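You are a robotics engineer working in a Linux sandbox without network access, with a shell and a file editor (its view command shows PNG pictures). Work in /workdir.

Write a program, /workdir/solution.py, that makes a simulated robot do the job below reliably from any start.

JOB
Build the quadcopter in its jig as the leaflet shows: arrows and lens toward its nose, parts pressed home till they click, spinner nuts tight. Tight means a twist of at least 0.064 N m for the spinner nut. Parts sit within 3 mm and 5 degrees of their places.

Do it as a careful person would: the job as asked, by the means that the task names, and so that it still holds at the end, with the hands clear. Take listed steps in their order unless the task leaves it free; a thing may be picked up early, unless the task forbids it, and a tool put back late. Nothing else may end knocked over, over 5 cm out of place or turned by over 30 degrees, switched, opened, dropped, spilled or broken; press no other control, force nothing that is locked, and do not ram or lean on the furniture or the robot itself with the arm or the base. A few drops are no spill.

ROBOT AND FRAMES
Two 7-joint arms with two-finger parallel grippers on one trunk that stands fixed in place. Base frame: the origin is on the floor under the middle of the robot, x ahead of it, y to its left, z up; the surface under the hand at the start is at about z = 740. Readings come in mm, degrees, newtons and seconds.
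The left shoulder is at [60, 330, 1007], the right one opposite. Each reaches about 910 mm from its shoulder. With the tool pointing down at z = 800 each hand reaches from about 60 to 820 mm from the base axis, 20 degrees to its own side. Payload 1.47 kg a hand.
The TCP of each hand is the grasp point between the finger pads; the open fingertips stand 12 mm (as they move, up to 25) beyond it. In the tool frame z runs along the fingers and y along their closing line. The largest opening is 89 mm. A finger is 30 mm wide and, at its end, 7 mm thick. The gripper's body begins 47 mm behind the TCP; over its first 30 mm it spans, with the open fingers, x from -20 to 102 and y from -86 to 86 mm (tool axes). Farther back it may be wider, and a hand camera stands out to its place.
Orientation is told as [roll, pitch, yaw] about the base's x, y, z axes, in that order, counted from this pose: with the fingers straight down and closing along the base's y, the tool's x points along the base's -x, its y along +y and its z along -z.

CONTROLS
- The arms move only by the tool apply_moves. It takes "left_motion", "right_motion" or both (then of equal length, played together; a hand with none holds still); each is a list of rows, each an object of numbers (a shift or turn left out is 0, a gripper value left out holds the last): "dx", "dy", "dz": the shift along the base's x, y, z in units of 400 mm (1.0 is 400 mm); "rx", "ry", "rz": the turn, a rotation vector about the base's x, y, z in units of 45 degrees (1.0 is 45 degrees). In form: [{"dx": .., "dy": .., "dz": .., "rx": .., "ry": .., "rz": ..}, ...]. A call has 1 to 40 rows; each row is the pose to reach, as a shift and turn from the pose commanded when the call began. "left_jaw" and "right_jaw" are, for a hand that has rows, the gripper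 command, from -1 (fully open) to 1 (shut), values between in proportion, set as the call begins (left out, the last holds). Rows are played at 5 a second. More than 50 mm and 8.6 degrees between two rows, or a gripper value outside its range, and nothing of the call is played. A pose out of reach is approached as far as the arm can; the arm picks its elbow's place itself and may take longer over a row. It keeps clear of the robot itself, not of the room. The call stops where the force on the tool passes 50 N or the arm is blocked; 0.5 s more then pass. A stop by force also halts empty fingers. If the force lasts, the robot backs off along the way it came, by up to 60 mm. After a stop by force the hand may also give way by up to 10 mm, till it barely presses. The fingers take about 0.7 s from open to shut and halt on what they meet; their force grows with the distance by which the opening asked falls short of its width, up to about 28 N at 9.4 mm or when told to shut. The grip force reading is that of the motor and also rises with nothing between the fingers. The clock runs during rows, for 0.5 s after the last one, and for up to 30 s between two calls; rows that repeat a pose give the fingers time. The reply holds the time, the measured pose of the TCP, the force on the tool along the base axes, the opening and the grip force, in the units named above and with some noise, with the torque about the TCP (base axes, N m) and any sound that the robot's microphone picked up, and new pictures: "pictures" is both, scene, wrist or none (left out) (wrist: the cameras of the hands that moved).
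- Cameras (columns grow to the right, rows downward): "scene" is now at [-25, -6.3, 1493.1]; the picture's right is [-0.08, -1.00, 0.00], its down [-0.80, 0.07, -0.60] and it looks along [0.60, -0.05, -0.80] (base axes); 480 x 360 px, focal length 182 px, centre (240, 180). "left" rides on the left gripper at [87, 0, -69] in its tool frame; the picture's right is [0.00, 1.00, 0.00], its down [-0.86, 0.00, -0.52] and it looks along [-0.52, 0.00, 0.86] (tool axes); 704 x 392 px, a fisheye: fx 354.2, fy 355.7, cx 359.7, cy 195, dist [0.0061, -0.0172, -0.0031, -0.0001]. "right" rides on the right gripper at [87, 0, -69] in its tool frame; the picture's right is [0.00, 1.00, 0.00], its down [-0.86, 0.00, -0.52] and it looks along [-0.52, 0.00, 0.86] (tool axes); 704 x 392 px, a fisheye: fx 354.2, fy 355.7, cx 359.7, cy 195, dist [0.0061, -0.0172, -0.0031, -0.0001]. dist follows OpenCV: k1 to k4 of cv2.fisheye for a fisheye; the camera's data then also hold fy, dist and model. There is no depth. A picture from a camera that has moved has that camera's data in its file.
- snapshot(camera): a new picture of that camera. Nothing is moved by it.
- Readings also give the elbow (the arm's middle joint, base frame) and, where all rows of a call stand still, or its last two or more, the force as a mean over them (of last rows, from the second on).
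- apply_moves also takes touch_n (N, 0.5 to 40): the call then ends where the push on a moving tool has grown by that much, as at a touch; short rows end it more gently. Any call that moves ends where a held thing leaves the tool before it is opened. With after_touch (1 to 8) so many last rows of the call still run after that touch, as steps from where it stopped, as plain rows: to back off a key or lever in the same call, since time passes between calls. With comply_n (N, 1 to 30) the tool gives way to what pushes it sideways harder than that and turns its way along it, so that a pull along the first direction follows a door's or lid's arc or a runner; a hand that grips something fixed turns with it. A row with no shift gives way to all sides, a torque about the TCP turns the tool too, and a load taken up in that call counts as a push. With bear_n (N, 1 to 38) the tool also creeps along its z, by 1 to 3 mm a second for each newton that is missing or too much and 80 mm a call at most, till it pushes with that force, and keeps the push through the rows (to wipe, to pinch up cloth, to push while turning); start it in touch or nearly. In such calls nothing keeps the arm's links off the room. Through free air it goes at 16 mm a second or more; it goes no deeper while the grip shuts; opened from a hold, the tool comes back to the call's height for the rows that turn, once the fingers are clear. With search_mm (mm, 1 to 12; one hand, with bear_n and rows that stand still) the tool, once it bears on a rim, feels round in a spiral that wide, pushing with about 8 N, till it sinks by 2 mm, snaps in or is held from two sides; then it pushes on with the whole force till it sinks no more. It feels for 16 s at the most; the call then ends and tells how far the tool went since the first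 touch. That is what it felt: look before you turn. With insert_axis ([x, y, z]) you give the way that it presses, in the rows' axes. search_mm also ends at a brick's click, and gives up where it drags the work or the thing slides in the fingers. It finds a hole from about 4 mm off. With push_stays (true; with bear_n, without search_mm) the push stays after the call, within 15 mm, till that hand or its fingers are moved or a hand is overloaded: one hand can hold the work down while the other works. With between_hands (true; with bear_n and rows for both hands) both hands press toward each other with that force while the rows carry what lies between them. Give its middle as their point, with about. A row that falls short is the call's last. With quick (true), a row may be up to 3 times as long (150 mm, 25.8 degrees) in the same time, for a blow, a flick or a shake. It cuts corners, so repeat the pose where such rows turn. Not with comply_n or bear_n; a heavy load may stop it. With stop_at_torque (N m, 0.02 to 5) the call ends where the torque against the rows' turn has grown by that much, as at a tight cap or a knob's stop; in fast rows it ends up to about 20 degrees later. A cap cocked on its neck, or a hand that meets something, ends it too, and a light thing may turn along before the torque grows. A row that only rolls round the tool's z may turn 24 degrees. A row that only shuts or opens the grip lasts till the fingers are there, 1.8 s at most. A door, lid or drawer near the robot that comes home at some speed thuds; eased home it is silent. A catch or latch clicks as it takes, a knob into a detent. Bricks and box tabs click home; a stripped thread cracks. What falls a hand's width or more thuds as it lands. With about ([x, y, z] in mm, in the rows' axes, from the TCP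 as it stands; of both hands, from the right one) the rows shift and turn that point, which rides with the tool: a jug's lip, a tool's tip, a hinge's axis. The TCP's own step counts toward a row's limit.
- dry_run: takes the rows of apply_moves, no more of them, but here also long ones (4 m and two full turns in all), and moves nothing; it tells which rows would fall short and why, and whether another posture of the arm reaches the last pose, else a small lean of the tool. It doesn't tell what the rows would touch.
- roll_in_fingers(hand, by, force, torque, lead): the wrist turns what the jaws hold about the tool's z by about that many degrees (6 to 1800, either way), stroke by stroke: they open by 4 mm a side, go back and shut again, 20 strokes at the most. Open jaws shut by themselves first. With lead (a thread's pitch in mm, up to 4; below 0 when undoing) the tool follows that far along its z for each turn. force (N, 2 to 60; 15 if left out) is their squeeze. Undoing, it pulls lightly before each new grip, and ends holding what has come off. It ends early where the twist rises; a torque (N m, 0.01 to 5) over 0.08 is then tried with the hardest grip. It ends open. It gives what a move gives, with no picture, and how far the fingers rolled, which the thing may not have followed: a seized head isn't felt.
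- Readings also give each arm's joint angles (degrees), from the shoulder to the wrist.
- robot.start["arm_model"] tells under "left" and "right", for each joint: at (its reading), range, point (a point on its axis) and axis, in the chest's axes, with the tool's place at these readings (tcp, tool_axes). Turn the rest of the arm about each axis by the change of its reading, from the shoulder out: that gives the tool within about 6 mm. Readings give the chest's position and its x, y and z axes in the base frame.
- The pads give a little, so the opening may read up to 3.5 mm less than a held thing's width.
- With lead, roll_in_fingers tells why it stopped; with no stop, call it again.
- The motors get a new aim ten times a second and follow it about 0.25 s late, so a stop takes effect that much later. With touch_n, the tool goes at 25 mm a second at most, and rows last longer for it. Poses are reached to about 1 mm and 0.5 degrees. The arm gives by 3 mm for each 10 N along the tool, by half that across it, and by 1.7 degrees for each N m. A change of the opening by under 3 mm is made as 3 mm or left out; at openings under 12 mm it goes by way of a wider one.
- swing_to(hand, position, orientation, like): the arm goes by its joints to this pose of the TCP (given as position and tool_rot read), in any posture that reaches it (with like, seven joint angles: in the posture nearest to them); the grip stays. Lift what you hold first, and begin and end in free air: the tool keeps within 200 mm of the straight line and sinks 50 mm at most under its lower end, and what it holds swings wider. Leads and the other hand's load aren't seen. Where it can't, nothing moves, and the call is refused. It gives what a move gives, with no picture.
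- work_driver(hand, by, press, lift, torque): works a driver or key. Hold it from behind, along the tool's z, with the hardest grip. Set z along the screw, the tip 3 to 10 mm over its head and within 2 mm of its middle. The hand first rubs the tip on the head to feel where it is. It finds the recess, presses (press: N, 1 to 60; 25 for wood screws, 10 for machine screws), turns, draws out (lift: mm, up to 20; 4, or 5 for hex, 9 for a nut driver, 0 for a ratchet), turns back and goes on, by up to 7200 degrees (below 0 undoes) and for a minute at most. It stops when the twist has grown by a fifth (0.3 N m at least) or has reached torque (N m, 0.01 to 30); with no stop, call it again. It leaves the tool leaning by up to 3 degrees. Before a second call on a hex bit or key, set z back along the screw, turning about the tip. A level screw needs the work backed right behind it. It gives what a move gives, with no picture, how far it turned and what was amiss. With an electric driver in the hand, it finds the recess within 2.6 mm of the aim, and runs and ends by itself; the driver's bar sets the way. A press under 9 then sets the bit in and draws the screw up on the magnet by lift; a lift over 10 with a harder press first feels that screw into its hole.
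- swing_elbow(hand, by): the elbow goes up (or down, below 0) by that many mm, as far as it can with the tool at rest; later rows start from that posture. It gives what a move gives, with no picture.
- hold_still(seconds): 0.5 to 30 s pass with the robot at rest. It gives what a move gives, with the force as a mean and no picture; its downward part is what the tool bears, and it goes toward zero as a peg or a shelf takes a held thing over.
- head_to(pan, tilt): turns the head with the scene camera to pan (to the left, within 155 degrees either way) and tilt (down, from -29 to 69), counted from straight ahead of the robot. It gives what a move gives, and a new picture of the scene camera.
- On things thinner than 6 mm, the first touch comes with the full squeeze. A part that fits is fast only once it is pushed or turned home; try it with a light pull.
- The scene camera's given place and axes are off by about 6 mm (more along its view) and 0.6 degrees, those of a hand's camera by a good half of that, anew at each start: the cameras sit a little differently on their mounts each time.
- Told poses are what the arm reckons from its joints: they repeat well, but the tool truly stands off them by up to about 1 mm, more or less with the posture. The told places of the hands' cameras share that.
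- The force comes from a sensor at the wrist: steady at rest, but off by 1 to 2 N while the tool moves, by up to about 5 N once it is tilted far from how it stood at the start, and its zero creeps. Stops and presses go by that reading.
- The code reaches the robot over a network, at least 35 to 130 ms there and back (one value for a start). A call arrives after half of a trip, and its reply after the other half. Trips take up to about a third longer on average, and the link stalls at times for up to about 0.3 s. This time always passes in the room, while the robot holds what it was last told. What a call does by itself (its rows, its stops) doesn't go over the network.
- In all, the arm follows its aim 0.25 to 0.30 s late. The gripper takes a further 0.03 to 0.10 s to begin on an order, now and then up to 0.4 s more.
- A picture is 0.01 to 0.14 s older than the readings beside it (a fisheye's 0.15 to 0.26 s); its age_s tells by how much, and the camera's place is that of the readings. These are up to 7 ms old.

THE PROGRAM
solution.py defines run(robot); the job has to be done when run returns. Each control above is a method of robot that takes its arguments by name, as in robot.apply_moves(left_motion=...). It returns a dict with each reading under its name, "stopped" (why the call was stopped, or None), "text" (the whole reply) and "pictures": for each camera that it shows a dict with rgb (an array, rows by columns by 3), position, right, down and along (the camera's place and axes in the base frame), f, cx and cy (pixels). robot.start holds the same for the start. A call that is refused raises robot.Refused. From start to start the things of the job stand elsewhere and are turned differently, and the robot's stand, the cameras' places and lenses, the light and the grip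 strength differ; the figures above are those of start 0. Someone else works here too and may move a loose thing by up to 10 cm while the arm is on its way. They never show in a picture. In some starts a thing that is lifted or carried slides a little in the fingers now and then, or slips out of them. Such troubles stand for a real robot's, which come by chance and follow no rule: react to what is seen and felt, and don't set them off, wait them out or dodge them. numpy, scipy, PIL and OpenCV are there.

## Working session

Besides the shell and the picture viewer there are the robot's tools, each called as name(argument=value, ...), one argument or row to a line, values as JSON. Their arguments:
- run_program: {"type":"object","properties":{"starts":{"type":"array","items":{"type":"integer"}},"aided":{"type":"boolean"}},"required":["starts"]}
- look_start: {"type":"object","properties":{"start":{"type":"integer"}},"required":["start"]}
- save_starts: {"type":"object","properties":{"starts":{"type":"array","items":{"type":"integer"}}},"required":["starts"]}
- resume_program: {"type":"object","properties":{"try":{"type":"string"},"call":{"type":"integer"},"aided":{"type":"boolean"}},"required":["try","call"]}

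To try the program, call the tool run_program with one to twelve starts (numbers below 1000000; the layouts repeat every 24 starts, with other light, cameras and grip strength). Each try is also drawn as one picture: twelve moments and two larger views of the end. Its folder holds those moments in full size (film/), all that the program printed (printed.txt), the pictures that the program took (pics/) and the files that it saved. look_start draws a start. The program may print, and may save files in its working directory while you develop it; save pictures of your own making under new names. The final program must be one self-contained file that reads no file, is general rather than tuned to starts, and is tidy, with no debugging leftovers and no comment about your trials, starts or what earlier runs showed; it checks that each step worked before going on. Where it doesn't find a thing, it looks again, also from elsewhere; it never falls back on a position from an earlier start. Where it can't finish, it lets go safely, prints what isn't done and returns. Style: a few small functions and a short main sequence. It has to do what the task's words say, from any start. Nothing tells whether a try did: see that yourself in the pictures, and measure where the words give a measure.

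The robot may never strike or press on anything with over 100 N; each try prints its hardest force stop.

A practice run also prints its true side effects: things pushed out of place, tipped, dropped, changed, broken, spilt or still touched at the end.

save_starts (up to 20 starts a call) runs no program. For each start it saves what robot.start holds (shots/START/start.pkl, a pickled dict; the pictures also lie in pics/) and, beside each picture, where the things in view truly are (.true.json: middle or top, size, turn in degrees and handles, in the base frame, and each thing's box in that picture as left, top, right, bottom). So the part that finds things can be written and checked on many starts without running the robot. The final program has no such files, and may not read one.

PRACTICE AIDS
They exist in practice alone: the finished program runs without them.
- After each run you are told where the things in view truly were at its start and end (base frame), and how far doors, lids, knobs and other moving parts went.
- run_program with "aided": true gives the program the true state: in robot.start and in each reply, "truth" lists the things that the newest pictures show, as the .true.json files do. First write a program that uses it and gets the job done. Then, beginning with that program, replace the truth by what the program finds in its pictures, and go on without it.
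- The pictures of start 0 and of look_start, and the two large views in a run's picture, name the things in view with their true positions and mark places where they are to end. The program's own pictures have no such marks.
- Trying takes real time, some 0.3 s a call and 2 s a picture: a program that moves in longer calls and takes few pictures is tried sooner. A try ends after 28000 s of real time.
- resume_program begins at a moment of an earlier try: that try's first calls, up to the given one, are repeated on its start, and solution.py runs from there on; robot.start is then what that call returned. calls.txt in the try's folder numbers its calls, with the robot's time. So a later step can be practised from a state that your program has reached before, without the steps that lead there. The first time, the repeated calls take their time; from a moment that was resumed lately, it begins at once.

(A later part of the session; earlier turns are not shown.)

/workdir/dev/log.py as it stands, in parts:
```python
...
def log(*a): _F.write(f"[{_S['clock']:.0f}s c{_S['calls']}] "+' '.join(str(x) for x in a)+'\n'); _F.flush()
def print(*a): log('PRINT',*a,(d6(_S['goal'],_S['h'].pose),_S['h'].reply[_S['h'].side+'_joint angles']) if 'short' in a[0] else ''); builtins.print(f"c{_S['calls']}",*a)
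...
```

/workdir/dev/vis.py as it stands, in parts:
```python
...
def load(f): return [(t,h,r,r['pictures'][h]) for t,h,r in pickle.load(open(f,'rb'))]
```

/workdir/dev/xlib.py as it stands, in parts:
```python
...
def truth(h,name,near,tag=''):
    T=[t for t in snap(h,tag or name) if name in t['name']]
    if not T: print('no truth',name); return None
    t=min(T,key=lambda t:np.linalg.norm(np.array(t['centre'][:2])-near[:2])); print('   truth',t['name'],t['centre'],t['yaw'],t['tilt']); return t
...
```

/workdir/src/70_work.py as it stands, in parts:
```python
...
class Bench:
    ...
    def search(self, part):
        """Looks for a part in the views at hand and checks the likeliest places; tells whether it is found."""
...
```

run_program(
  starts=[72,73,74,75,76,77,78,87],
  aided=true,
)

```text
start 72: the program ran to its end; ended at 2258 s after 1243 calls; force stops 0; side effects: none; picture: runs/045_start72/film.png
truly, at the start (base frame, mm): green propeller middle [517.0, -252.0, 750.0], turned -115.0 degrees; pink propeller middle [714.0, -221.0, 753.0], turned -64.0 degrees; green propeller middle [579.0, -228.0, 750.0], turned -105.0 degrees; pink propeller middle [644.0, -223.0, 750.0], turned -101.0 degrees; speed controller middle [437.0, -31.0, 744.0], turned -105.0 degrees; brushless motor middle [891.0, -339.0, 752.0], turned 12.0 degrees; spinner nut middle [523.0, -365.0, 748.0], turned -16.0 degrees; brushless motor middle [464.0, -156.0, 752.0], turned 15.0 degrees; spinner nut middle [368.0, -271.0, 748.0], turned 131.0 degrees; brushless motor middle [693.0, -411.0, 752.0], turned 0.0 degrees; spinner nut middle [716.0, -329.0, 748.0], turned -146.0 degrees; brushless motor middle [833.0, -323.0, 752.0], turned 7.0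 degrees; spinner nut middle [472.0, -100.0, 748.0], turned 7.0 degrees; flight controller middle [743.0, 12.0, 744.0], turned -14.0 degrees; nose camera middle [380.0, 184.0, 750.0], turned 96.0 degrees; radio receiver middle [543.0, 201.0, 749.0], turned -25.0 degrees
truly, at the end (base frame, mm): green propeller middle [549.0, 44.0, 792.0], turned -138.0 degrees; pink propeller middle [549.0, -104.0, 792.0], turned -40.0 degrees; green propeller middle [680.0, -104.0, 792.0], turned -138.0 degrees; pink propeller middle [680.0, 44.0, 792.0], turned 140.0 degrees; speed controller middle [615.0, -30.0, 775.0], turned -90.0 degrees; brushless motor middle [681.0, 44.0, 786.0], turned 138.0 degrees; spinner nut middle [681.0, 44.0, 806.0], turned -94.0 degrees; brushless motor middle [549.0, -104.0, 786.0], turned 88.0 degrees; spinner nut middle [549.0, 44.0, 806.0], turned -146.0 degrees; brushless motor middle [549.0, 44.0, 786.0], turned 34.0 degrees; spinner nut middle [681.0, -104.0, 806.0], turned 95.0 degrees; brushless motor middle [681.0, -104.0, 786.0], turned 177.0 degrees; spinner nut middle [549.0, -104.0, 806.0], turned -151.0 degrees; flight controller middle [615.0, -30.0, 783.0], turned -90.0 degrees; nose camera middle [561.0, -30.0, 779.0], turned -90.0 degrees; top deck middle [626.0, -30.0, 799.0], turned -90.0 degrees
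c271 Trying the motor again: it has shifted.
c1245 The quadcopter is built.

start 73: the program ran to its end; ended at 4739 s after 2390 calls; force stops 0; side effects: none; picture: runs/045_start73/film.png
truly, at the start (base frame, mm): green propeller middle [579.0, -243.0, 753.0], turned -102.0 degrees; pink propeller middle [686.0, -240.0, 750.0], turned -105.0 degrees; green propeller middle [632.0, -215.0, 750.0], turned -91.0 degrees; pink propeller middle [710.0, -235.0, 760.0], turned -85.0 degrees; speed controller middle [691.0, 248.0, 744.0], turned -160.0 degrees; brushless motor middle [452.0, -98.0, 752.0], turned 166.0 degrees; spinner nut middle [479.0, -322.0, 748.0], turned -116.0 degrees; brushless motor middle [768.0, -407.0, 752.0], turned -64.0 degrees; spinner nut middle [487.0, -185.0, 748.0], turned -100.0 degrees; brushless motor middle [766.0, -157.0, 752.0], turned -141.0 degrees; spinner nut middle [787.0, -335.0, 748.0], turned -20.0 degrees; brushless motor middle [705.0, -390.0, 752.0], turned 1.0 degrees; spinner nut middle [751.0, -283.0, 748.0], turned -80.0 degrees; flight controller middle [412.0, 143.0, 744.0], turned 38.0 degrees; nose camera middle [740.0, 131.0, 750.0], turned -131.0 degrees; radio receiver middle [593.0, 260.0, 749.0], turned -70.0 degrees
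truly, at the end (base frame, mm): green propeller middle [718.0, -62.0, 792.0], turned -127.0 degrees; pink propeller middle [689.0, 83.0, 785.0], turned -26.0 degrees; green propeller middle [560.0, 57.0, 785.0], turned -130.0 degrees; pink propeller middle [589.0, -88.0, 792.0], turned -30.0 degrees; speed controller middle [640.0, -4.0, 772.0], turned -79.0 degrees; brushless motor middle [589.0, -88.0, 786.0], turned -97.0 degrees; spinner nut middle [560.0, 58.0, 802.0], turned -96.0 degrees; brushless motor middle [560.0, 57.0, 779.0], turned 53.0 degrees; spinner nut middle [588.0, -88.0, 806.0], turned -16.0 degrees; brushless motor middle [718.0, -63.0, 786.0], turned -10.0 degrees; spinner nut middle [787.0, -335.0, 748.0], turned -20.0 degrees; brushless motor middle [690.0, 82.0, 779.0], turned -25.0 degrees; spinner nut middle [718.0, -62.0, 806.0], turned -16.0 degrees; flight controller middle [639.0, -3.0, 780.0], turned -78.0 degrees; nose camera middle [586.0, -14.0, 775.0], turned -79.0 degrees; radio receiver middle [687.0, 6.0, 774.0], turned 101.0 degrees
c223 Trying the motor again: it does not lie where it was expected.
c345 Trying the flight controller again: it has slid in the fingers.
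c989 Trying the nut again: a move was refused: row 3 steps farther than a row can; nothing moved.
c1100 Trying the nut again: the nut was not found.
c1170 Trying the nut again: it does not lie where it was expected.
c1276 Trying the nut again: the nut was not found.
c1378 Trying the nut again: the nut was not found.
c1450 Trying the nut again: it does not lie where it was expected.
c1510 Trying the nut again: it does not lie where it was expected.
c1624 Trying the nut again: the nut was not found.
c1733 Trying the nut again: the nut was not found.
c1848 Trying the nut again: the nut was not found.
c1961 Trying the nut again: the nut was not found.
c2079 Trying the nut again: it does not lie where it was expected.
c2183 Trying the nut again: the nut was not found.
c2283 Trying the nut again: the nut was not found.
c2385 Trying the nut again: the nut was not found.
c2385 Stopped: the nut could not be fitted.
c2391 Not fitted: 2 x nut.

start 74: the program ran to its end; ended at 2196 s after 1083 calls; force stops 0; side effects: none; picture: runs/045_start74/film.png
truly, at the start (base frame, mm): green propeller middle [579.0, -292.0, 750.0], turned -120.0 degrees; pink propeller middle [647.0, -291.0, 750.0], turned -93.0 degrees; green propeller middle [610.0, -285.0, 760.0], turned -88.0 degrees; pink propeller middle [729.0, -297.0, 750.0], turned -96.0 degrees; speed controller middle [508.0, -59.0, 744.0], turned 128.0 degrees; brushless motor middle [403.0, -262.0, 752.0], turned 92.0 degrees; spinner nut middle [540.0, -372.0, 748.0], turned 32.0 degrees; brushless motor middle [536.0, -139.0, 752.0], turned -83.0 degrees; spinner nut middle [718.0, -450.0, 748.0], turned 125.0 degrees; brushless motor middle [751.0, -390.0, 752.0], turned -68.0 degrees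; spinner nut middle [883.0, -413.0, 748.0], turned 178.0 degrees; brushless motor middle [803.0, -516.0, 752.0], turned -144.0 degrees; spinner nut middle [812.0, -365.0, 748.0], turned -20.0 degrees; flight controller middle [650.0, 179.0, 744.0], turned 118.0 degrees; nose camera middle [749.0, 55.0, 750.0], turned 148.0 degrees; radio receiver middle [544.0, 211.0, 749.0], turned 28.0 degrees
truly, at the end (base frame, mm): green propeller middle [598.0, -5.0, 792.0], turned -138.0 degrees; pink propeller middle [598.0, -154.0, 792.0], turned -42.0 degrees; green propeller middle [730.0, -153.0, 792.0], turned -139.0 degrees; pink propeller middle [761.0, -48.0, 749.0], turned 172.0 degrees; speed controller middle [665.0, -79.0, 775.0], turned -90.0 degrees; brushless motor middle [599.0, -6.0, 786.0], turned 60.0 degrees; spinner nut middle [540.0, -372.0, 748.0], turned 32.0 degrees; brushless motor middle [599.0, -154.0, 786.0], turned 87.0 degrees; spinner nut middle [718.0, -450.0, 748.0], turned 125.0 degrees; brushless motor middle [731.0, -153.0, 786.0], turned -141.0 degrees; spinner nut middle [883.0, -413.0, 748.0], turned 178.0 degrees; brushless motor middle [731.0, -5.0, 786.0], turned -103.0 degrees; spinner nut middle [812.0, -365.0, 748.0], turned -20.0 degrees; flight controller middle [665.0, -79.0, 783.0], turned -90.0 degrees; nose camera middle [611.0, -80.0, 779.0], turned -90.0 degrees; radio receiver middle [714.0, -79.0, 777.0], turned -90.0 degrees
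c176 Trying the motor again: it has shifted.
c254 Trying the motor again: no clear way was found for the right hand.
c259 Trying the motor again: it has shifted.
c403 Trying the camera again: it does not lie where it was expected.
c567 Trying the antenna again: it has shifted.
c572 Trying the antenna again: it has shifted.
c578 Trying the antenna again: it has shifted.
c583 Trying the antenna again: it has shifted.
c614 Trying the antenna again: it is not to be seen in its seat.
c674 Trying the antenna again: it has shifted.
c811 Trying the green propeller again: the fingers did not get hold of it.
c879 Trying the green propeller again: it is not to be seen in its seat.
c961 Trying the pink propeller again: no clear way was found for the right hand.
c1025 Trying the pink propeller again: it is not to be seen in its seat.
c1035 Trying the pink propeller again: no way to grip it was found.
c1039 Trying the pink propeller again: no way to grip it was found.
c1043 Trying the pink propeller again: no way to grip it was found.
c1047 Trying the pink propeller again: no way to grip it was found.
c1051 Trying the pink propeller again: no way to grip it was found.
c1055 Trying the pink propeller again: no way to grip it was found.
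c1059 Trying the pink propeller again: no way to grip it was found.
c1063 Trying the pink propeller again: no way to grip it was found.
c1067 Trying the pink propeller again: no way to grip it was found.
c1071 Trying the pink propeller again: no way to grip it was found.
c1075 Trying the pink propeller again: no way to grip it was found.
c1079 Trying the pink propeller again: no way to grip it was found.
c1079 Stopped: the pink propeller could not be fitted.
c1085 Not fitted: 1 x pink propeller, 4 x nut.

start 75: the program ran to its end; ended at 2469 s after 1389 calls; force stops 0; side effects: none; picture: runs/045_start75/film.png
truly, at the start (base frame, mm): green propeller middle [527.0, -84.0, 753.0], turned -98.0 degrees; pink propeller middle [623.0, -86.0, 750.0], turned -94.0 degrees; green propeller middle [557.0, -64.0, 750.0], turned -122.0 degrees; pink propeller middle [678.0, -82.0, 753.0], turned -70.0 degrees; speed controller middle [443.0, 207.0, 744.0], turned 8.0 degrees; brushless motor middle [403.0, 118.0, 752.0], turned 103.0 degrees; spinner nut middle [720.0, -303.0, 748.0], turned 75.0 degrees; brushless motor middle [602.0, -364.0, 752.0], turned 145.0 degrees; spinner nut middle [704.0, -185.0, 748.0], turned -12.0 degrees; brushless motor middle [421.0, -148.0, 752.0], turned 39.0 degrees; spinner nut middle [464.0, -319.0, 748.0], turned -50.0 degrees; brushless motor middle [565.0, -253.0, 752.0], turned 150.0 degrees; spinner nut middle [727.0, 134.0, 748.0], turned 107.0 degrees; flight controller middle [809.0, 381.0, 744.0], turned -157.0 degrees; nose camera middle [683.0, 316.0, 750.0], turned -112.0 degrees; radio receiver middle [634.0, 409.0, 749.0], turned -75.0 degrees
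truly, at the end (base frame, mm): green propeller middle [680.0, 46.0, 792.0], turned 41.0 degrees; pink propeller middle [680.0, 194.0, 792.0], turned -41.0 degrees; green propeller middle [548.0, 193.0, 792.0], turned 40.0 degrees; pink propeller middle [548.0, 46.0, 792.0], turned -41.0 degrees; brushless motor middle [549.0, 194.0, 786.0], turned 139.0 degrees; spinner nut middle [681.0, 194.0, 806.0], turned -147.0 degrees; brushless motor middle [681.0, 194.0, 786.0], turned 63.0 degrees; spinner nut middle [681.0, 46.0, 806.0], turned -12.0 degrees; brushless motor middle [549.0, 46.0, 786.0], turned 42.0 degrees; spinner nut middle [549.0, 46.0, 806.0], turned 74.0 degrees; brushless motor middle [681.0, 46.0, 786.0], turned 106.0 degrees; spinner nut middle [549.0, 194.0, 806.0], turned -4.0 degrees; nose camera middle [561.0, 120.0, 779.0], turned -90.0 degrees; top deck middle [626.0, 120.0, 799.0], turned -89.0 degrees; drone battery middle [609.0, 120.0, 809.0], turned -90.0 degrees; navigation puck middle [657.0, 120.0, 806.0], turned -8.0 degrees
c108 Trying the motor again: no clear way was found for the right hand.
c109 Trying the motor again: no clear way was found for the right hand.
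c110 Trying the motor again: no clear way was found for the right hand.
c111 Trying the motor again: no clear way was found for the right hand.
c164 Trying the motor again: it does not lie where it was expected.
c219 Trying the motor again: it has shifted.
c255 Trying the motor again: it slipped out of the fingers.
c322 Trying the motor again: it has shifted.
c744 Trying the pink propeller again: no hand can get at it.
c917 Trying the nut again: it has shifted.
c922 Trying the nut again: it has shifted.
c927 Trying the nut again: it has shifted.
c951 Trying the nut again: the left arm falls short of its aim.
c1046 Trying the nut again: it has shifted.
c1072 Trying the nut again: it has shifted.
c1078 Trying the nut again: it has shifted.
c1391 The quadcopter is built.

start 76: the program ran to its end; ended at 4329 s after 2198 calls; force stops 0; side effects: quad frame was pushed out of place; picture: runs/045_start76/film.png
truly, at the start (base frame, mm): green propeller middle [535.0, -288.0, 750.0], turned -82.0 degrees; pink propeller middle [601.0, -300.0, 750.0], turned -37.0 degrees; green propeller middle [559.0, -284.0, 760.0], turned -85.0 degrees; pink propeller middle [704.0, -281.0, 750.0], turned -82.0 degrees; speed controller middle [698.0, 119.0, 744.0], turned -65.0 degrees; brushless motor middle [533.0, -376.0, 752.0], turned 58.0 degrees; spinner nut middle [686.0, -539.0, 748.0], turned 100.0 degrees; brushless motor middle [319.0, -287.0, 752.0], turned -39.0 degrees; spinner nut middle [657.0, -475.0, 748.0], turned 174.0 degrees; brushless motor middle [712.0, -378.0, 752.0], turned -118.0 degrees; spinner nut middle [492.0, -39.0, 748.0], turned -171.0 degrees; brushless motor middle [868.0, -390.0, 752.0], turned 15.0 degrees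; spinner nut middle [774.0, -387.0, 748.0], turned -152.0 degrees; flight controller middle [623.0, 200.0, 744.0], turned 29.0 degrees; nose camera middle [486.0, 148.0, 750.0], turned -68.0 degrees; radio receiver middle [724.0, 201.0, 749.0], turned 161.0 degrees
truly, at the end (base frame, mm): green propeller middle [679.0, -5.0, 792.0], turned -84.0 degrees; pink propeller middle [558.0, 80.0, 783.0], turned -168.0 degrees; green propeller middle [482.0, -28.0, 783.0], turned 97.0 degrees; pink propeller middle [604.0, -112.0, 792.0], turned 19.0 degrees; brushless motor middle [558.0, 80.0, 777.0], turned -35.0 degrees; spinner nut middle [603.0, -112.0, 807.0], turned 113.0 degrees; brushless motor middle [680.0, -4.0, 786.0], turned 2.0 degrees; spinner nut middle [557.0, 81.0, 797.0], turned -34.0 degrees; brushless motor middle [483.0, -28.0, 777.0], turned -8.0 degrees; spinner nut middle [679.0, -4.0, 806.0], turned 149.0 degrees; brushless motor middle [604.0, -113.0, 786.0], turned -63.0 degrees; spinner nut middle [482.0, -28.0, 797.0], turned -75.0 degrees; nose camera middle [613.0, 28.0, 774.0], turned 145.0 degrees; radio receiver middle [554.0, -57.0, 773.0], turned -35.0 degrees; top deck middle [574.0, -25.0, 794.0], turned 145.0 degrees; drone battery middle [584.0, -11.0, 805.0], turned 145.0 degrees
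c141 Trying the motor again: it has shifted.
c210 Trying the motor again: it has shifted.
c223 Trying the motor again: it slipped out of the fingers.
c261 Trying the motor again: it has shifted.
c669 Trying the green propeller again: the right arm falls short of its aim.
c884 Trying the nut again: the right arm falls short of its aim.
c1001 Trying the nut again: the nut was not found.
c1185 Trying the nut again: it has shifted.
c1188 Trying the nut again: it has shifted.
c1297 Trying the nut again: it does not lie where it was expected.
c1306 Trying the nut again: it has shifted.
c1329 Trying the nut again: it has shifted.
c1406 Trying the nut again: a move was refused: row 3 steps farther than a row can; nothing moved.
c1477 Trying the nut again: no way to grip it was found.
c1603 Trying the nut again: the nut was not found.
c1672 Trying the nut again: no way to grip it was found.
c1786 Trying the nut again: no way to grip it was found.
c1924 Trying the nut again: the nut was not found.
c1985 Trying the nut again: no way to grip it was found.
c2105 Trying the nut again: the nut was not found.
c2129 Trying the nut again: no way to grip it was found.
c2199 The quadcopter is built.

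start 77: the program ran to its end; ended at 2232 s after 1142 calls; force stops 1, the hardest at 50 N; side effects: none; picture: runs/045_start77/film.png
truly, at the start (base frame, mm): green propeller middle [529.0, -304.0, 750.0], turned -89.0 degrees; pink propeller middle [626.0, -288.0, 750.0], turned -90.0 degrees; green propeller middle [573.0, -296.0, 750.0], turned -81.0 degrees; pink propeller middle [701.0, -269.0, 750.0], turned -99.0 degrees; speed controller middle [742.0, -156.0, 744.0], turned 92.0 degrees; brushless motor middle [413.0, -108.0, 752.0], turned 70.0 degrees; spinner nut middle [668.0, -477.0, 748.0], turned 38.0 degrees; brushless motor middle [691.0, -375.0, 752.0], turned 9.0 degrees; spinner nut middle [500.0, -545.0, 748.0], turned 72.0 degrees; brushless motor middle [686.0, -578.0, 752.0], turned -119.0 degrees; spinner nut middle [785.0, -398.0, 748.0], turned 114.0 degrees; brushless motor middle [620.0, -479.0, 752.0], turned -49.0 degrees; spinner nut middle [716.0, -510.0, 748.0], turned -114.0 degrees; flight controller middle [898.0, 168.0, 744.0], turned 164.0 degrees; nose camera middle [685.0, 144.0, 750.0], turned 138.0 degrees; radio receiver middle [782.0, 178.0, 749.0], turned 39.0 degrees
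truly, at the end (base frame, mm): green propeller middle [550.0, -6.0, 792.0], turned -140.0 degrees; pink propeller middle [548.0, -153.0, 792.0], turned -42.0 degrees; pink propeller middle [681.0, -6.0, 792.0], turned -43.0 degrees; speed controller middle [614.0, -79.0, 775.0], turned -90.0 degrees; brushless motor middle [549.0, -154.0, 786.0], turned 80.0 degrees; spinner nut middle [549.0, -154.0, 806.0], turned 80.0 degrees; spinner nut middle [549.0, -6.0, 806.0], turned 34.0 degrees; brushless motor middle [549.0, -6.0, 786.0], turned 169.0 degrees; flight controller middle [615.0, -80.0, 783.0], turned -90.0 degrees; nose camera middle [561.0, -80.0, 779.0], turned -91.0 degrees; top deck middle [626.0, -80.0, 799.0], turned -90.0 degrees; drone battery middle [609.0, -80.0, 809.0], turned -90.0 degrees; round cell middle [510.0, 325.0, 754.0], turned -90.0 degrees; button module middle [530.0, 252.0, 753.0], turned -90.0 degrees; round cell middle [563.0, 325.0, 754.0], turned 90.0 degrees; transmitter case middle [584.0, 500.0, 760.0], turned -90.0 degrees
c89 Trying the motor again: it has shifted.
c146 Trying the motor again: the right arm falls short of its aim.
c225 Trying the motor again: it does not lie where it was expected.
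c1144 The quadcopter is built.

start 78: the program ran to its end; ended at 2277 s after 1177 calls; force stops 0; side effects: none; picture: runs/045_start78/film.png
truly, at the start (base frame, mm): green propeller middle [510.0, -135.0, 760.0], turned -94.0 degrees; pink propeller middle [621.0, -131.0, 750.0], turned -86.0 degrees; green propeller middle [570.0, -149.0, 750.0], turned -133.0 degrees; pink propeller middle [679.0, -142.0, 750.0], turned -70.0 degrees; speed controller middle [367.0, 153.0, 744.0], turned -98.0 degrees; brushless motor middle [805.0, -219.0, 752.0], turned -52.0 degrees; spinner nut middle [443.0, -4.0, 748.0], turned 153.0 degrees; brushless motor middle [652.0, -358.0, 752.0], turned -91.0 degrees; spinner nut middle [504.0, -253.0, 748.0], turned 113.0 degrees; brushless motor middle [740.0, 10.0, 752.0], turned -2.0 degrees; spinner nut middle [677.0, -59.0, 748.0], turned 121.0 degrees; brushless motor middle [824.0, -326.0, 752.0], turned 163.0 degrees; spinner nut middle [394.0, -220.0, 748.0], turned -133.0 degrees; flight controller middle [671.0, 323.0, 744.0], turned -157.0 degrees; nose camera middle [757.0, 158.0, 750.0], turned -151.0 degrees; radio receiver middle [705.0, 223.0, 749.0], turned -13.0 degrees
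truly, at the end (base frame, mm): green propeller middle [680.0, -4.0, 792.0], turned -138.0 degrees; pink propeller middle [549.0, -3.0, 792.0], turned 140.0 degrees; green propeller middle [548.0, 144.0, 792.0], turned -137.0 degrees; pink propeller middle [681.0, 144.0, 792.0], turned -41.0 degrees; brushless motor middle [549.0, -4.0, 786.0], turned 85.0 degrees; spinner nut middle [549.0, -4.0, 806.0], turned 64.0 degrees; brushless motor middle [549.0, 144.0, 786.0], turned 158.0 degrees; spinner nut middle [681.0, 144.0, 806.0], turned 145.0 degrees; brushless motor middle [681.0, -4.0, 786.0], turned 114.0 degrees; spinner nut middle [681.0, -4.0, 806.0], turned 26.0 degrees; brushless motor middle [681.0, 144.0, 786.0], turned 116.0 degrees; spinner nut middle [549.0, 144.0, 806.0], turned 135.0 degrees; nose camera middle [561.0, 70.0, 779.0], turned -90.0 degrees; top deck middle [626.0, 70.0, 799.0], turned -90.0 degrees; drone battery middle [609.0, 70.0, 809.0], turned 90.0 degrees; navigation puck middle [657.0, 70.0, 806.0], turned 164.0 degrees
c746 Trying the nut again: it has shifted.
c749 Trying the nut again: it has shifted.
c1179 The quadcopter is built.

start 87: the program ran to its end; ended at 2357 s after 1266 calls; force stops 0; side effects: none; picture: runs/045_start87/film.png
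truly, at the start (base frame, mm): green propeller middle [510.0, -286.0, 760.0], turned -93.0 degrees; pink propeller middle [594.0, -284.0, 750.0], turned -85.0 degrees; green propeller middle [545.0, -296.0, 750.0], turned -92.0 degrees; pink propeller middle [698.0, -275.0, 750.0], turned -83.0 degrees; speed controller middle [494.0, -123.0, 744.0], turned -124.0 degrees; brushless motor middle [346.0, -275.0, 752.0], turned 86.0 degrees; spinner nut middle [751.0, -180.0, 748.0], turned -122.0 degrees; brushless motor middle [681.0, -367.0, 752.0], turned 11.0 degrees; spinner nut middle [399.0, -272.0, 748.0], turned -20.0 degrees; brushless motor middle [391.0, -182.0, 752.0], turned 31.0 degrees; spinner nut middle [469.0, -182.0, 748.0], turned 143.0 degrees; brushless motor middle [637.0, -458.0, 752.0], turned 32.0 degrees; spinner nut middle [679.0, -519.0, 748.0], turned 17.0 degrees; flight controller middle [841.0, 103.0, 744.0], turned 107.0 degrees; nose camera middle [672.0, 74.0, 750.0], turned 35.0 degrees; radio receiver middle [605.0, 168.0, 749.0], turned -86.0 degrees
truly, at the end (base frame, mm): green propeller middle [680.0, -154.0, 792.0], turned -140.0 degrees; pink propeller middle [549.0, -154.0, 792.0], turned 140.0 degrees; green propeller middle [549.0, -6.0, 792.0], turned -138.0 degrees; pink propeller middle [681.0, -6.0, 792.0], turned -41.0 degrees; speed controller middle [614.0, -80.0, 775.0], turned -90.0 degrees; brushless motor middle [549.0, -5.0, 786.0], turned 35.0 degrees; spinner nut middle [681.0, -154.0, 806.0], turned 63.0 degrees; brushless motor middle [681.0, -154.0, 786.0], turned 137.0 degrees; spinner nut middle [549.0, -5.0, 806.0], turned 171.0 degrees; brushless motor middle [549.0, -153.0, 786.0], turned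 99.0 degrees; spinner nut middle [549.0, -153.0, 806.0], turned 64.0 degrees; brushless motor middle [681.0, -6.0, 786.0], turned -145.0 degrees; flight controller middle [615.0, -80.0, 783.0], turned -90.0 degrees; nose camera middle [561.0, -80.0, 779.0], turned -90.0 degrees; top deck middle [626.0, -80.0, 799.0], turned -90.0 degrees; drone battery middle [609.0, -80.0, 809.0], turned -90.0 degrees
c160 Trying the motor again: it has shifted.
c260 Trying the motor again: it has shifted.
c532 Trying the antenna again: it has slid in the fingers.
c563 Trying the antenna again: it did not go into its seat.
c599 Trying the antenna again: it has shifted.
c1268 The quadcopter is built.
```

```bash
cd /workdir; cat dev/l dev/lg; dev/lg 045_start73 900 1000 170 | tail -60
```

```text
#!/bin/bash
/workdir/dev/lg "$@" | grep -v "\] frame \[\|withdraw\|close True\|INSTALL" 
#!/bin/bash
# lg run from_call to_call
awk -v a=$2 -v b=$3 '{c=$2; gsub(/[^0-9]/,"",c)} /^\[/ && c+0>=a && c+0<=b' /workdir/runs/$1/log.txt | sed 's/^\[[0-9]*s //; s/  */ /g; s/\[ /[/g; s/\. / /g; s/\.\]/]/g; s/-0\([] ]\)/0\1/g' | cut -c1-${4:-200}
c913] wring 0.16 1 [730.1 -102.7 825.2] F[0.2 -1.5 -0.8] w15.2 lean 2.0
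c925] wring 0.15 11 [730 -102.4 825.6] F[0.4 -2.3 -0.7] w15.2 lean 2.0
c925] withdraw; from aim [0.3 -0.3 -3 ]
c927] INSTALL nut@[478.5 -321.2 747.8] tilt90 seat [66 -74 59.5] call 925
c927] move set_down nut@[478.5 -321.2 747.8] tilt90 right lean 60>16 w16 cost4.9 end [411.4 -20 741.9] tilt14 tip [-6.9 0 2 ]
c931] sight [0.2 0 0 0 0 -0.6] 0.89 nut@[478.6 -321.2 747.8] tilt90 truth[479 -322 748] yaw-116.0 tilt90
c936] feel False [471.7 -333.9 767.6] F[-1.5 -0.6 -0.3] w26.3
c937] close True 15.6 [471.7 -333.9 767.5] F[-1.5 -0.6 -0.4] w15.5
c944] feel True [424.8 -19.9 770.2] F[-0.6 -0.7 -0.3] w15.5
c945] withdraw; from aim [-35.9 337.7 -12.2]
c947] set True nut@[411.9 -19.4 749.3] tilt0 0.80 rival 0.79 truth[413 -21 750] yaw-2.0 tilt0
c947] INSTALL nut@[411.9 -19.4 749.3] tilt0 seat [66 -74 59.5] call 945
c947] move fit nut@[411.9 -19.4 749.3] tilt0 left lean 0>0 w16 cost0.7 end [598.8 45.1 800.9] tilt0 tip [0 0 1]
c953] sight [0.7 -0.9 0 0 0 5.2] 0.87 nut@[412.6 -20.3 749.3] tilt0 truth[413 -21 750] yaw-2.0 tilt0
c958] feel False [412.7 -19.5 765.4] F[0.8 0.5 1 ] w25.9
c959] close True 15.6 [412.7 -19.5 765.4] F[0.8 0.5 0.9] w15.5
c963] frame [0 -1.2 0 0 0 0.2]
c968] feel True [598.5 43.2 829.5] F[1.1 0.5 1.2] w15.5
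c969] STOP left it sank and bears again, or is held from two sides; the comm [598.3 44.9 824.4] [1.1 0.5 1.7] 15.5
c970] press ([12], np.float64(0.8)) {'search_mm': 4} False (13, np.float64(1.7)) [598.3 44.9 824.4] F[1 0.5 1.2] w15.5
c970] withdraw; from aim [0.6 1.2 -9.4]
c975] frame [2.2 -0.4 0.1 0 0 -0.1]
c989] REFUSED apply_moves row 3 steps farther than a row can; nothing moved 0 0
c989] PRINT Trying the nut again: a move was refused: row 3 steps farther than a row can; nothing moved 
c992] heard thud
c999] examine False nut@[560.5 60.7 749.5] tilt0 0.00 truth[562 59 802] yaw-95.0 tilt3
```

```bash
cd /workdir; dev/lg 045_start76 800 900 170 | tail -50
```

```text
c810] wring 0.03 1 [549.9 -4.9 825.4] F[-0.1 -2.9 -0.8] w15.1 lean 0.0
c818] wring 0.03 1 [550.5 -4.4 824.6] F[1.7 -1.8 -0.6] w15.1 lean 0.0
c820] wring 0.20 1 [550.5 -3.5 824.3] F[0.9 -0.4 -0.9] w15.7 lean 0.0
c832] wring 0.20 11 [550.4 -4.3 824.8] F[-0.4 0.2 -0.1] w15.7 lean 0.0
c832] withdraw; from aim [0.6 -0.1 -2.2]
c834] INSTALL nut@[775 -389 747.8] tilt90 seat [-66 74 59.5] call 832
c834] move set_down nut@[775 -389 747.8] tilt90 right lean 60>16 w16 cost3.8 end [450.2 -178.6 741.9] tilt14 tip [-6.9 0 2 ]
c841] sight [0 -0.1 0 0 0 -3 ] 0.73 nut@[774.8 -388.6 747.8] tilt90 truth[774 -387 748] yaw-152.0 tilt90
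c846] feel False [761.7 -394.1 767.5] F[2 1.1 0.2] w25.2
c847] close True 15.6 [761.8 -394.1 767.7] F[2 1.3 0.3] w15.7
c854] feel True [452.9 -164.8 769 ] F[1 0.8 -0.4] w15.7
c855] withdraw; from aim [-285.6 242 -13.4]
c857] set True nut@[451.9 -175.5 749.3] tilt0 0.84 rival 0.89 truth[450 -178 750] yaw80.0 tilt0
c857] INSTALL nut@[451.9 -175.5 749.3] tilt0 seat [-66 74 59.5] call 855
c857] move fit nut@[451.9 -175.5 749.3] tilt0 right lean 5>5 w16 cost0.8 end [682.1 -152.7 799.1] tilt0 tip [0.3 0 2 ]
c860] sight [0.5 -3.5 0 0 0 3.8] 0.48 nut@[452.4 -179 749.3] tilt0 truth[450 -178 750] yaw80.0 tilt0
c865] feel False [454.1 -178.5 768.2] F[1 0.4 -0.6] w25.5
c866] close True 15.6 [454.1 -178.5 768.2] F[0.9 0.4 -0.6] w15.1
c873] frame [-0.9 -0.7 0 0 0 0.2]
c875] feel False [683.6 -152.2 827.3] F[0.1 0.3 1.5] w15.1
c875] withdraw; from aim [0.6 0.1 -7.5]
c880] frame [-1 -0.8 0 0 0 -0.1]
c884] PRINT Trying the nut again: the right arm falls short of its aim (array([-0.7, 1.1, 0.9, 0 , 0.2, 0 ]), [15.0, 41.5, 1.3, 77.6, -0.9, 61.2, -14.3])
c894] examine False nut@[682.1 -155.6 808 ] tilt104 0.20 truth[681 -154 809] yaw87.0 tilt0
c894] examine False nut@[668.9 -144.6 759.5] tilt0 0.00 truth[681 -154 809] yaw87.0 tilt0
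```

```bash
cd /workdir; sed -n 970,992p runs/045_start73/calls.txt | cut -c1-260; grep -n "frame \[" runs/045_start73/log.txt | head -3; ls runs/045_start73/film; python - <<'E'
import pickle
T=pickle.load(open('/workdir/runs/045_start73/truth.pkl','rb'))
for c in sorted(T):
    if 955<c<1000: print(c,[(t['name'][:9],t['centre'],t['yaw'],t['tilt']) for t in T[c] if t['name'] in('spinner nut','speed controller','flight controller') and 520<t['centre'][0]<760])
E
```

```text
970 1821.5 s apply_moves
971 1822.8 s apply_moves
972 1826.0 s swing_to
973 1827.0 s apply_moves
974 1828.8 s apply_moves
975 1829.8 s apply_moves
976 1830.8 s apply_moves
977 1831.9 s apply_moves
978 1833.3 s apply_moves
979 1834.4 s apply_moves
980 1835.4 s apply_moves
981 1836.4 s apply_moves
982 1838.3 s apply_moves
983 1841.3 s apply_moves
984 1843.8 s apply_moves
985 1847.0 s apply_moves
986 1849.4 s apply_moves
987 1852.7 s apply_moves
988 1853.7 s apply_moves
989 1856.3 s swing_to
990 1858.1 s apply_moves
991 1859.2 s apply_moves
992 1862.1 s swing_to
1:[38s c24] frame [ 665.5  -29.3  740.    -0.     0.  -179.9] rack [ -4.3 203.9   0.   -0.   -0.    0. ] [array([ 2.3,  0.6,  3.1, -0.3,  0. , -0.1]), array([ 4. , -0.3, -2.9,  0.1, -0.2,  0.1])]
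2:[100s c42] frame [ 664.8  -28.8  741.3   -0.     0.  -180. ] rack [ -0.2 206.1  -1.3  -0.    0.   -0.3] [array([ 1.9,  0.8,  1.9, -0.4,  0. , -0.1]), array([ 0.4, -0.8, -5.3, -0.1,  0.2,  0. ])]
40:[341s c105]   frame [-0.6 -0.2  0.1  0.   0.   0.1]
00_0s.png
01_75s.png
02_263s.png
03_410s.png
04_785s.png
05_1191s.png
06_1628s.png
07_2002s.png
08_2730s.png
09_3353s.png
10_4357s.png
11_4739s.png
963 [('speed con', [664.0, -29.0, 775.0], -90.0, 0), ('spinner n', [599.0, 45.0, 827.0], 94.0, 0), ('spinner n', [599.0, -103.0, 806.0], -27.0, 0), ('spinner n', [731.0, -103.0, 806.0], -27.0, 0), ('flight co', [665.0, -29.0, 783.0], -89.0, 0)]
975 [('spinner n', [599.0, 45.0, 809.0], 96.0, 0), ('spinner n', [599.0, -103.0, 806.0], -27.0, 0), ('spinner n', [731.0, -104.0, 806.0], -27.0, 0), ('flight co', [665.0, -30.0, 783.0], -90.0, 0)]
993 [('spinner n', [562.0, 59.0, 802.0], -95.0, 3), ('spinner n', [593.0, -85.0, 806.0], -15.0, 3), ('spinner n', [722.0, -57.0, 806.0], -14.0, 3), ('flight co', [642.0, 0.0, 780.0], -77.0, 3)]
995 [('spinner n', [562.0, 59.0, 802.0], -95.0, 3), ('spinner n', [593.0, -85.0, 806.0], -15.0, 3), ('spinner n', [722.0, -57.0, 806.0], -14.0, 3), ('flight co', [642.0, 0.0, 780.0], -77.0, 3)]
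997 [('speed con', [643.0, -1.0, 772.0], -78.0, 3), ('spinner n', [562.0, 59.0, 802.0], -95.0, 3), ('spinner n', [593.0, -85.0, 806.0], -15.0, 3), ('spinner n', [722.0, -57.0, 806.0], -14.0, 3), ('flight co', [642.0, 0.0, 780.0], -77.0, 3)]
999 [('spinner n', [562.0, 59.0, 802.0], -95.0, 3), ('spinner n', [593.0, -85.0, 806.0], -15.0, 3), ('spinner n', [722.0, -57.0, 806.0], -14.0, 3), ('flight co', [642.0, 0.0, 780.0], -77.0, 3)]
```

```bash
cd /workdir; dev/l 045_start76 1000 1480 150 | grep -v "examine False" | tail -90
```

```text
c1001] PRINT Trying the nut again: the nut was not found 
c1092] examine True nut@[681.5 -154.8 805.4] tilt7 0.40 truth[681 -154 809] yaw87.0 tilt0
c1101] move fit nut@[681.5 -154.8 805.4] tilt7 right lean 7>0 w16 cost1.0 end [682.1 -152.7 799.1] tilt0 tip [0 0 1]
c1109] sight [0.4 0.1 0 0 0 2 ] 0.50 nut@[681.9 -154.8 805.4] tilt7 truth[681 -154 809] yaw87.0 tilt0
c1112] feel False [680.1 -154.7 822.7] F[0.9 0.1 -0.1] w25.5
c1123] feel False [681.8 -153.5 825.3] F[-0.6 -0.2 2.4] w15.1
c1168] wring 0.10 1 [680.8 -153.8 823.8] F[-1.5 -0.5 0.6] w15.7 lean 0.0
c1180] wring 0.17 11 [681.6 -153.6 824.4] F[0 -0.4 0.1] w15.1 lean 0.0
c1182] move set_down nut@[665.7 -477.9 747.8] tilt90 right lean 10>66 w16 cost3.8 end [429.8 -98.6 741.9] tilt14 tip [-3.9 0 16.5]
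c1185] sight [11.8 -1.6 0 0 0 -176.7] 0.86 nut@[659 -477.3 747.8] tilt90 truth[657 -475 748] yaw174.0 tilt90
c1185] PRINT Trying the nut again: it has shifted 
c1185] move set_down nut@[659 -477.3 747.8] tilt90 right lean 0>10 w19 cost1.3 end [449 -174.3 747.8] tilt90 tip [3.9 -0.7 9.5]
c1188] sight [-4.3 -0.1 0 0 0 1.3] 0.76 nut@[654.7 -477.6 747.8] tilt90 truth[657 -475 748] yaw174.0 tilt90
c1188] PRINT Trying the nut again: it has shifted 
c1188] move set_down nut@[654.7 -477.6 747.8] tilt90 right lean 50>18 w16 cost6.2 end [449.6 -177.9 742.9] tilt22 tip [-6.1 0 0.9]
c1194] sight [2.7 0 0 0 0 -2.6] 0.77 nut@[657.4 -477.1 747.8] tilt90 truth[657 -475 748] yaw174.0 tilt90
c1197] feel False [646.4 -476.5 770.3] F[1.6 0.6 -0.1] w25.2
c1206] feel True [447.2 -164.6 769.6] F[1 0.4 0.2] w15.7
c1209] set True nut@[450.3 -172.4 749.3] tilt0 0.77 rival 0.79 truth[450 -176 750] yaw84.0 tilt0
c1209] move fit nut@[450.3 -172.4 749.3] tilt0 left lean 5>5 w16 cost0.8 end [550.1 -152.8 799.1] tilt0 tip [0.3 0 2 ]
c1216] sight [0.2 -1.3 0 0 0 -5.6] 0.79 nut@[450.5 -173.8 749.3] tilt0 truth[450 -176 750] yaw84.0 tilt0
c1218] feel False [452.7 -172.7 767.1] F[-1.1 -0.1 -0.6] w25.2
c1229] feel True [550.1 -151.8 831.3] F[-1.2 -0.3 -0.5] w15.7
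c1230] STOP left it sank and bears again, or is held from two sides; the comm [550.9 -151.2 825.9] [-0.6 -0.8 -0.3] 15.7
c1231] press ([12], np.float64(-1.0)) {'search_mm': 4} False (11, np.float64(-0.3)) [551 -151.2 825.8] F[-0.9 -0.5 1.5] w15.7
c1273] wring 0.03 1 [549.9 -152.5 824.8] F[0.3 -5 -0.7] w15.1 lean 0.0
c1275] wring 0.15 1 [550.7 -151.2 823.9] F[-0.8 -2.6 -1.2] w15.1 lean 0.0
c1287] wring 0.15 11 [550.7 -151.4 823.9] F[-1.2 -0.6 -0.9] w15.1 lean 0.0
c1289] move set_down nut@[687.8 -538.5 747.8] tilt90 right lean 60>16 w16 cost3.7 end [450.2 -178.6 741.9] tilt14 tip [-6.9 0 2 ]
c1297] PRINT Trying the nut again: it does not lie where it was expected 
c1303] examine True nut@[778.7 -521.9 747.8] tilt90 0.73 truth[778 -520 748] yaw110.0 tilt90
c1303] move set_down nut@[778.7 -521.9 747.8] tilt90 right lean 20>10 w19 cost1.8 end [444.6 -178 747.8] tilt90 tip [3.1 -5.6 9.5]
c1306] sight [-1.1 5 0 0 0 -3.6] 0.86 nut@[777.7 -517.4 747.8] tilt90 truth[778 -520 748] yaw110.0 tilt90
c1306] PRINT Trying the nut again: it has shifted 
c1306] move set_down nut@[777.7 -517.4 747.8] tilt90 right lean 20>20 w16 cost2.1 end [449 -174.3 747.8] tilt90 tip [2 0 12.1]
c1310] sight [-2.8 -2.4 0 0 0 1.4] 0.66 nut@[774.9 -519.5 747.8] tilt90 truth[778 -520 748] yaw110.0 tilt90
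c1315] feel False [769.1 -521.9 768.9] F[1.2 0.1 -0.3] w25.5
c1323] feel True [449.5 -176.8 768.8] F[1 0.3 -0.4] w15.1
c1326] set True nut@[452.2 -182.4 747.8] tilt90 0.86 rival 0.85 truth[452 -185 748] yaw9.0 tilt90
c1326] move set_down nut@[452.2 -182.4 747.8] tilt90 right lean 10>66 w16 cost3.8 end [429.8 -98.6 741.9] tilt14 tip [-3.9 0 16.5]
c1329] sight [-2 -5.9 0 0 0 -1.8] 0.73 nut@[449.9 -188.3 747.8] tilt90 truth[452 -185 748] yaw9.0 tilt90
c1329] PRINT Trying the nut again: it has shifted 
c1329] move set_down nut@[449.9 -188.3 747.8] tilt90 right lean 60>16 w16 cost4.3 end [450.2 -178.6 741.9] tilt14 tip [-6.9 0 2 ]
c1335] sight [0.2 3.7 0 0 0 6.8] 0.65 nut@[451.1 -184.4 747.8] tilt90 truth[452 -185 748] yaw9.0 tilt90
c1340] feel False [455.6 -198 767.5] F[2 1.4 0 ] w25.5
c1348] feel True [452.3 -165.3 769.8] F[0.9 0.9 -0.5] w15.1
c1351] set True nut@[451.9 -175.9 749.3] tilt0 0.83 rival 0.87 truth[451 -178 750] yaw3.0 tilt0
c1351] move fit nut@[451.9 -175.9 749.3] tilt0 right lean 5>5 w16 cost0.9 end [682 -4.7 799.1] tilt0 tip [0.3 0 2 ]
c1354] sight [1.2 -2.2 0 0 0 4.3] 0.57 nut@[453.1 -178.1 749.3] tilt0 truth[451 -178 750] yaw3.0 tilt0
c1359] feel False [455 -176.5 766.9] F[1.1 0.2 -0.7] w25.5
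c1369] feel True [680.2 -7.1 830.7] F[0.9 0.3 0.2] w15.7
c1370] STOP right it sank and bears again, or is held from two sides; the comm [681.4 -11.1 825.5] [0.4 0.3 0.4] 15.1
c1371] press ([12], np.float64(-0.7)) {'search_mm': 4} False (11, np.float64(0.4)) [681.6 -11.1 825.5] F[2 0.7 0.2] w15.1
c1390] wring 0.03 1 [679.2 -6.7 825.6] F[-5.2 -1.4 -0.4] w15.1 lean 2.0
c1402] wring 0.03 1 [678.8 -6.7 824.9] F[-5.6 -1.8 1.1] w15.1 lean 2.0
c1404] wring 0.03 1 [678.9 -6.9 824.7] F[-5.5 -1.4 1.1] w15.1 lean 2.0
c1406] REFUSED apply_moves row 3 steps farther than a row can; nothing moved 0 0
c1406] PRINT Trying the nut again: a move was refused: row 3 steps farther than a row can; nothing moved 
c1409] heard thud
c1477] examine True nut@[682.2 -5.3 755.8] tilt167 0.43 truth[746 9 797] yaw-131.0 tilt4
c1477] PRINT Trying the nut again: no way to grip it was found 
```

```bash
cd /workdir; cat > dev/q1.py <<'E'
import re,sys,glob,numpy as np
np.set_printoptions(precision=1,suppress=True,linewidth=200)
for f in sorted(sum([glob.glob(f'/workdir/runs/{p}*/log.txt') for p in sys.argv[1:]],[])):
    E={'left':[],'right':[]}; side=None; M=''
    for l in open(f):
        if '] frame [' in l and 'rack' in l: M=re.sub(r'\s+',' ',l[l.index('[array'):]).replace('array','')
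        m=re.search(r'move \w+ .* (left|right) lean',l)
        if m: side=m[1]
        m=re.search(r'sight .*\] ([\d.]+) (.*)@\[(.*?)\] tilt\d+ truth\[(.*?)\]',l)
        if m and side and m[2] not in('antenna','camera','deck'):
            d=np.array(m[3].split(),float)-np.array(m[4].split(),float)
            if abs(d).max()<10: E[side].append((m[2]=='nut',np.hypot(*d[:2])))
    s=''
    for k,v in E.items():
        v=np.array(v).reshape(-1,2)
        for n in 0,1:
            e=v[v[:,0]==n,1]; s+=f' {k[0]}{"N" if n else "o"} {len(e):2d} {np.median(e) if len(e) else 0:.1f}/{e.max(initial=0):.1f}'
    print(f.split('/')[3],s,M)
E
python dev/q1.py 044 045
```

```text
044_start60  lo 11 0.7/1.2 lN  6 0.8/2.9 ro  8 1.2/1.7 rN  6 1.5/9.1 [([-1.3, 1.6, 5.5, -0.1, 0.5, 0. ]), ([-0.1, 1.8, -6.8, 0. , -0.1, 0. ])] 
044_start61  lo  9 0.6/2.1 lN  3 0.4/1.0 ro 21 0.7/1.4 rN  5 0.6/2.0 [([ 2.6, -1. , -6.8, 0.2, 0.1, 0.1]), ([ 1.6, -1. , -1.9, -0.4, 0. , 0.3])] 
044_start63  lo  3 0.4/1.2 lN  0 0.0/0.0 ro  9 1.6/2.0 rN  0 0.0/0.0 [([ 1.8, 0.2, -3. , 0.2, -0.1, -0.5]), ([-1.9, 3.9, 1. , 0.2, 0.8, -0.5])] 
044_start65  lo 11 0.7/1.7 lN  1 0.5/0.5 ro 15 0.7/1.2 rN  2 2.2/4.0 [([-1. , 2.6, -3.4, -0.1, -0.1, -0. ]), ([ -2.3, -0.4, -12.5, 0.2, 0.1, -0. ])] 
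044_start66  lo  7 0.4/1.2 lN  8 2.6/5.1 ro 14 1.5/4.5 rN  7 2.0/7.8 [([-2. , 1.1, 2.9, -0. , 0. , 0. ]), ([-3.3, -0.3, -3.6, -0.6, 0.2, 0. ])] 
044_start67  lo  6 0.5/2.1 lN  1 0.3/0.3 ro 15 0.8/1.5 rN 10 1.0/2.1 [([-1.7, 0.4, -2.7, -0.2, 0.3, -0. ]), ([ 0.3, -3.4, -2.1, 0.1, 0.1, 0. ])] 
044_start69  lo 15 0.6/1.1 lN  2 0.9/1.0 ro  6 0.4/0.9 rN  2 0.7/1.0 [([ 0. , 3.3, -6. , 0.3, -0.2, -0.1]), ([-1.7, 3.1, -0.1, -0.2, -0.1, 0.2])] 
044_start70  lo  9 0.7/1.2 lN  4 0.6/1.3 ro 13 0.8/1.3 rN 14 4.2/7.2 [([ 0.6, 0.4, 4.1, -0.2, 0.1, 0.2]), ([ 0.9, 3.2, -0.5, -0. , 0.1, 0.2])] 
045_start72  lo  8 0.6/0.8 lN  4 1.0/1.8 ro 16 0.6/2.7 rN  6 0.9/1.5 [([ 1.7, 2. , 1.6, -0.2, 0.2, 0.2]), ([ 1.7, -1.5, 9.7, 0. , -0.2, 0.1])] 
045_start73  lo  8 1.1/1.6 lN  1 0.8/0.8 ro 15 1.2/2.2 rN  6 1.6/2.2 [([ 1.9, 0.8, 1.9, -0.4, 0. , -0.1]), ([ 0.4, -0.8, -5.3, -0.1, 0.2, 0. ])] 
045_start74  lo  7 2.6/3.7 lN  0 0.0/0.0 ro 21 2.8/5.1 rN  0 0.0/0.0 [([ 0.6, -1.4, -8.3, -0.1, -0.4, 0.3]), ([-0.9, -1.4, -1.7, -0.1, -0.8, -0.1])] 
045_start75  lo 18 1.4/2.3 lN 11 2.4/5.4 ro 10 2.4/3.9 rN  6 1.5/2.7 [([ 3.3, -0. , -3.5, 0.3, 0.1, 0. ]), ([-2.9, 4.1, -5.1, 0.1, 0.6, 0.1])] 
045_start76  lo  5 1.6/2.2 lN  4 1.6/2.3 ro 20 2.6/5.2 rN 11 2.6/3.9 [([-4. , -3.5, 1.4, -0. , 0. , 0.4]), ([ 5.3, -3.6, 2.6, 0.3, -0.1, -0.1])] 
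045_start77  lo  8 2.5/3.6 lN  0 0.0/0.0 ro 15 1.0/2.8 rN  9 1.0/2.2 [([ 5. , -0.7, -4.5, -0.3, -0.2, 0.2]), ([ 0.6, 0.4, -2.4, 0.3, 0.4, 0. ])] 
045_start78  lo 10 0.7/1.1 lN  4 0.7/0.8 ro 12 1.4/3.8 rN  8 1.5/3.1 [([ 0.9, -1.3, 5.8, -0.1, 0.1, 0. ]), ([ 3.4, -1.2, 2. , 0.1, 0.3, 0.2])] 
045_start87  lo  6 0.8/1.2 lN  1 0.1/0.1 ro 16 2.0/3.1 rN  8 2.8/2.9 [([ 2. , 3.7, 9.4, 0.1, 0.2, -0.2]), ([ 1.3, -6.4, 10.8, -0.4, 0.3, -0.1])] 
```

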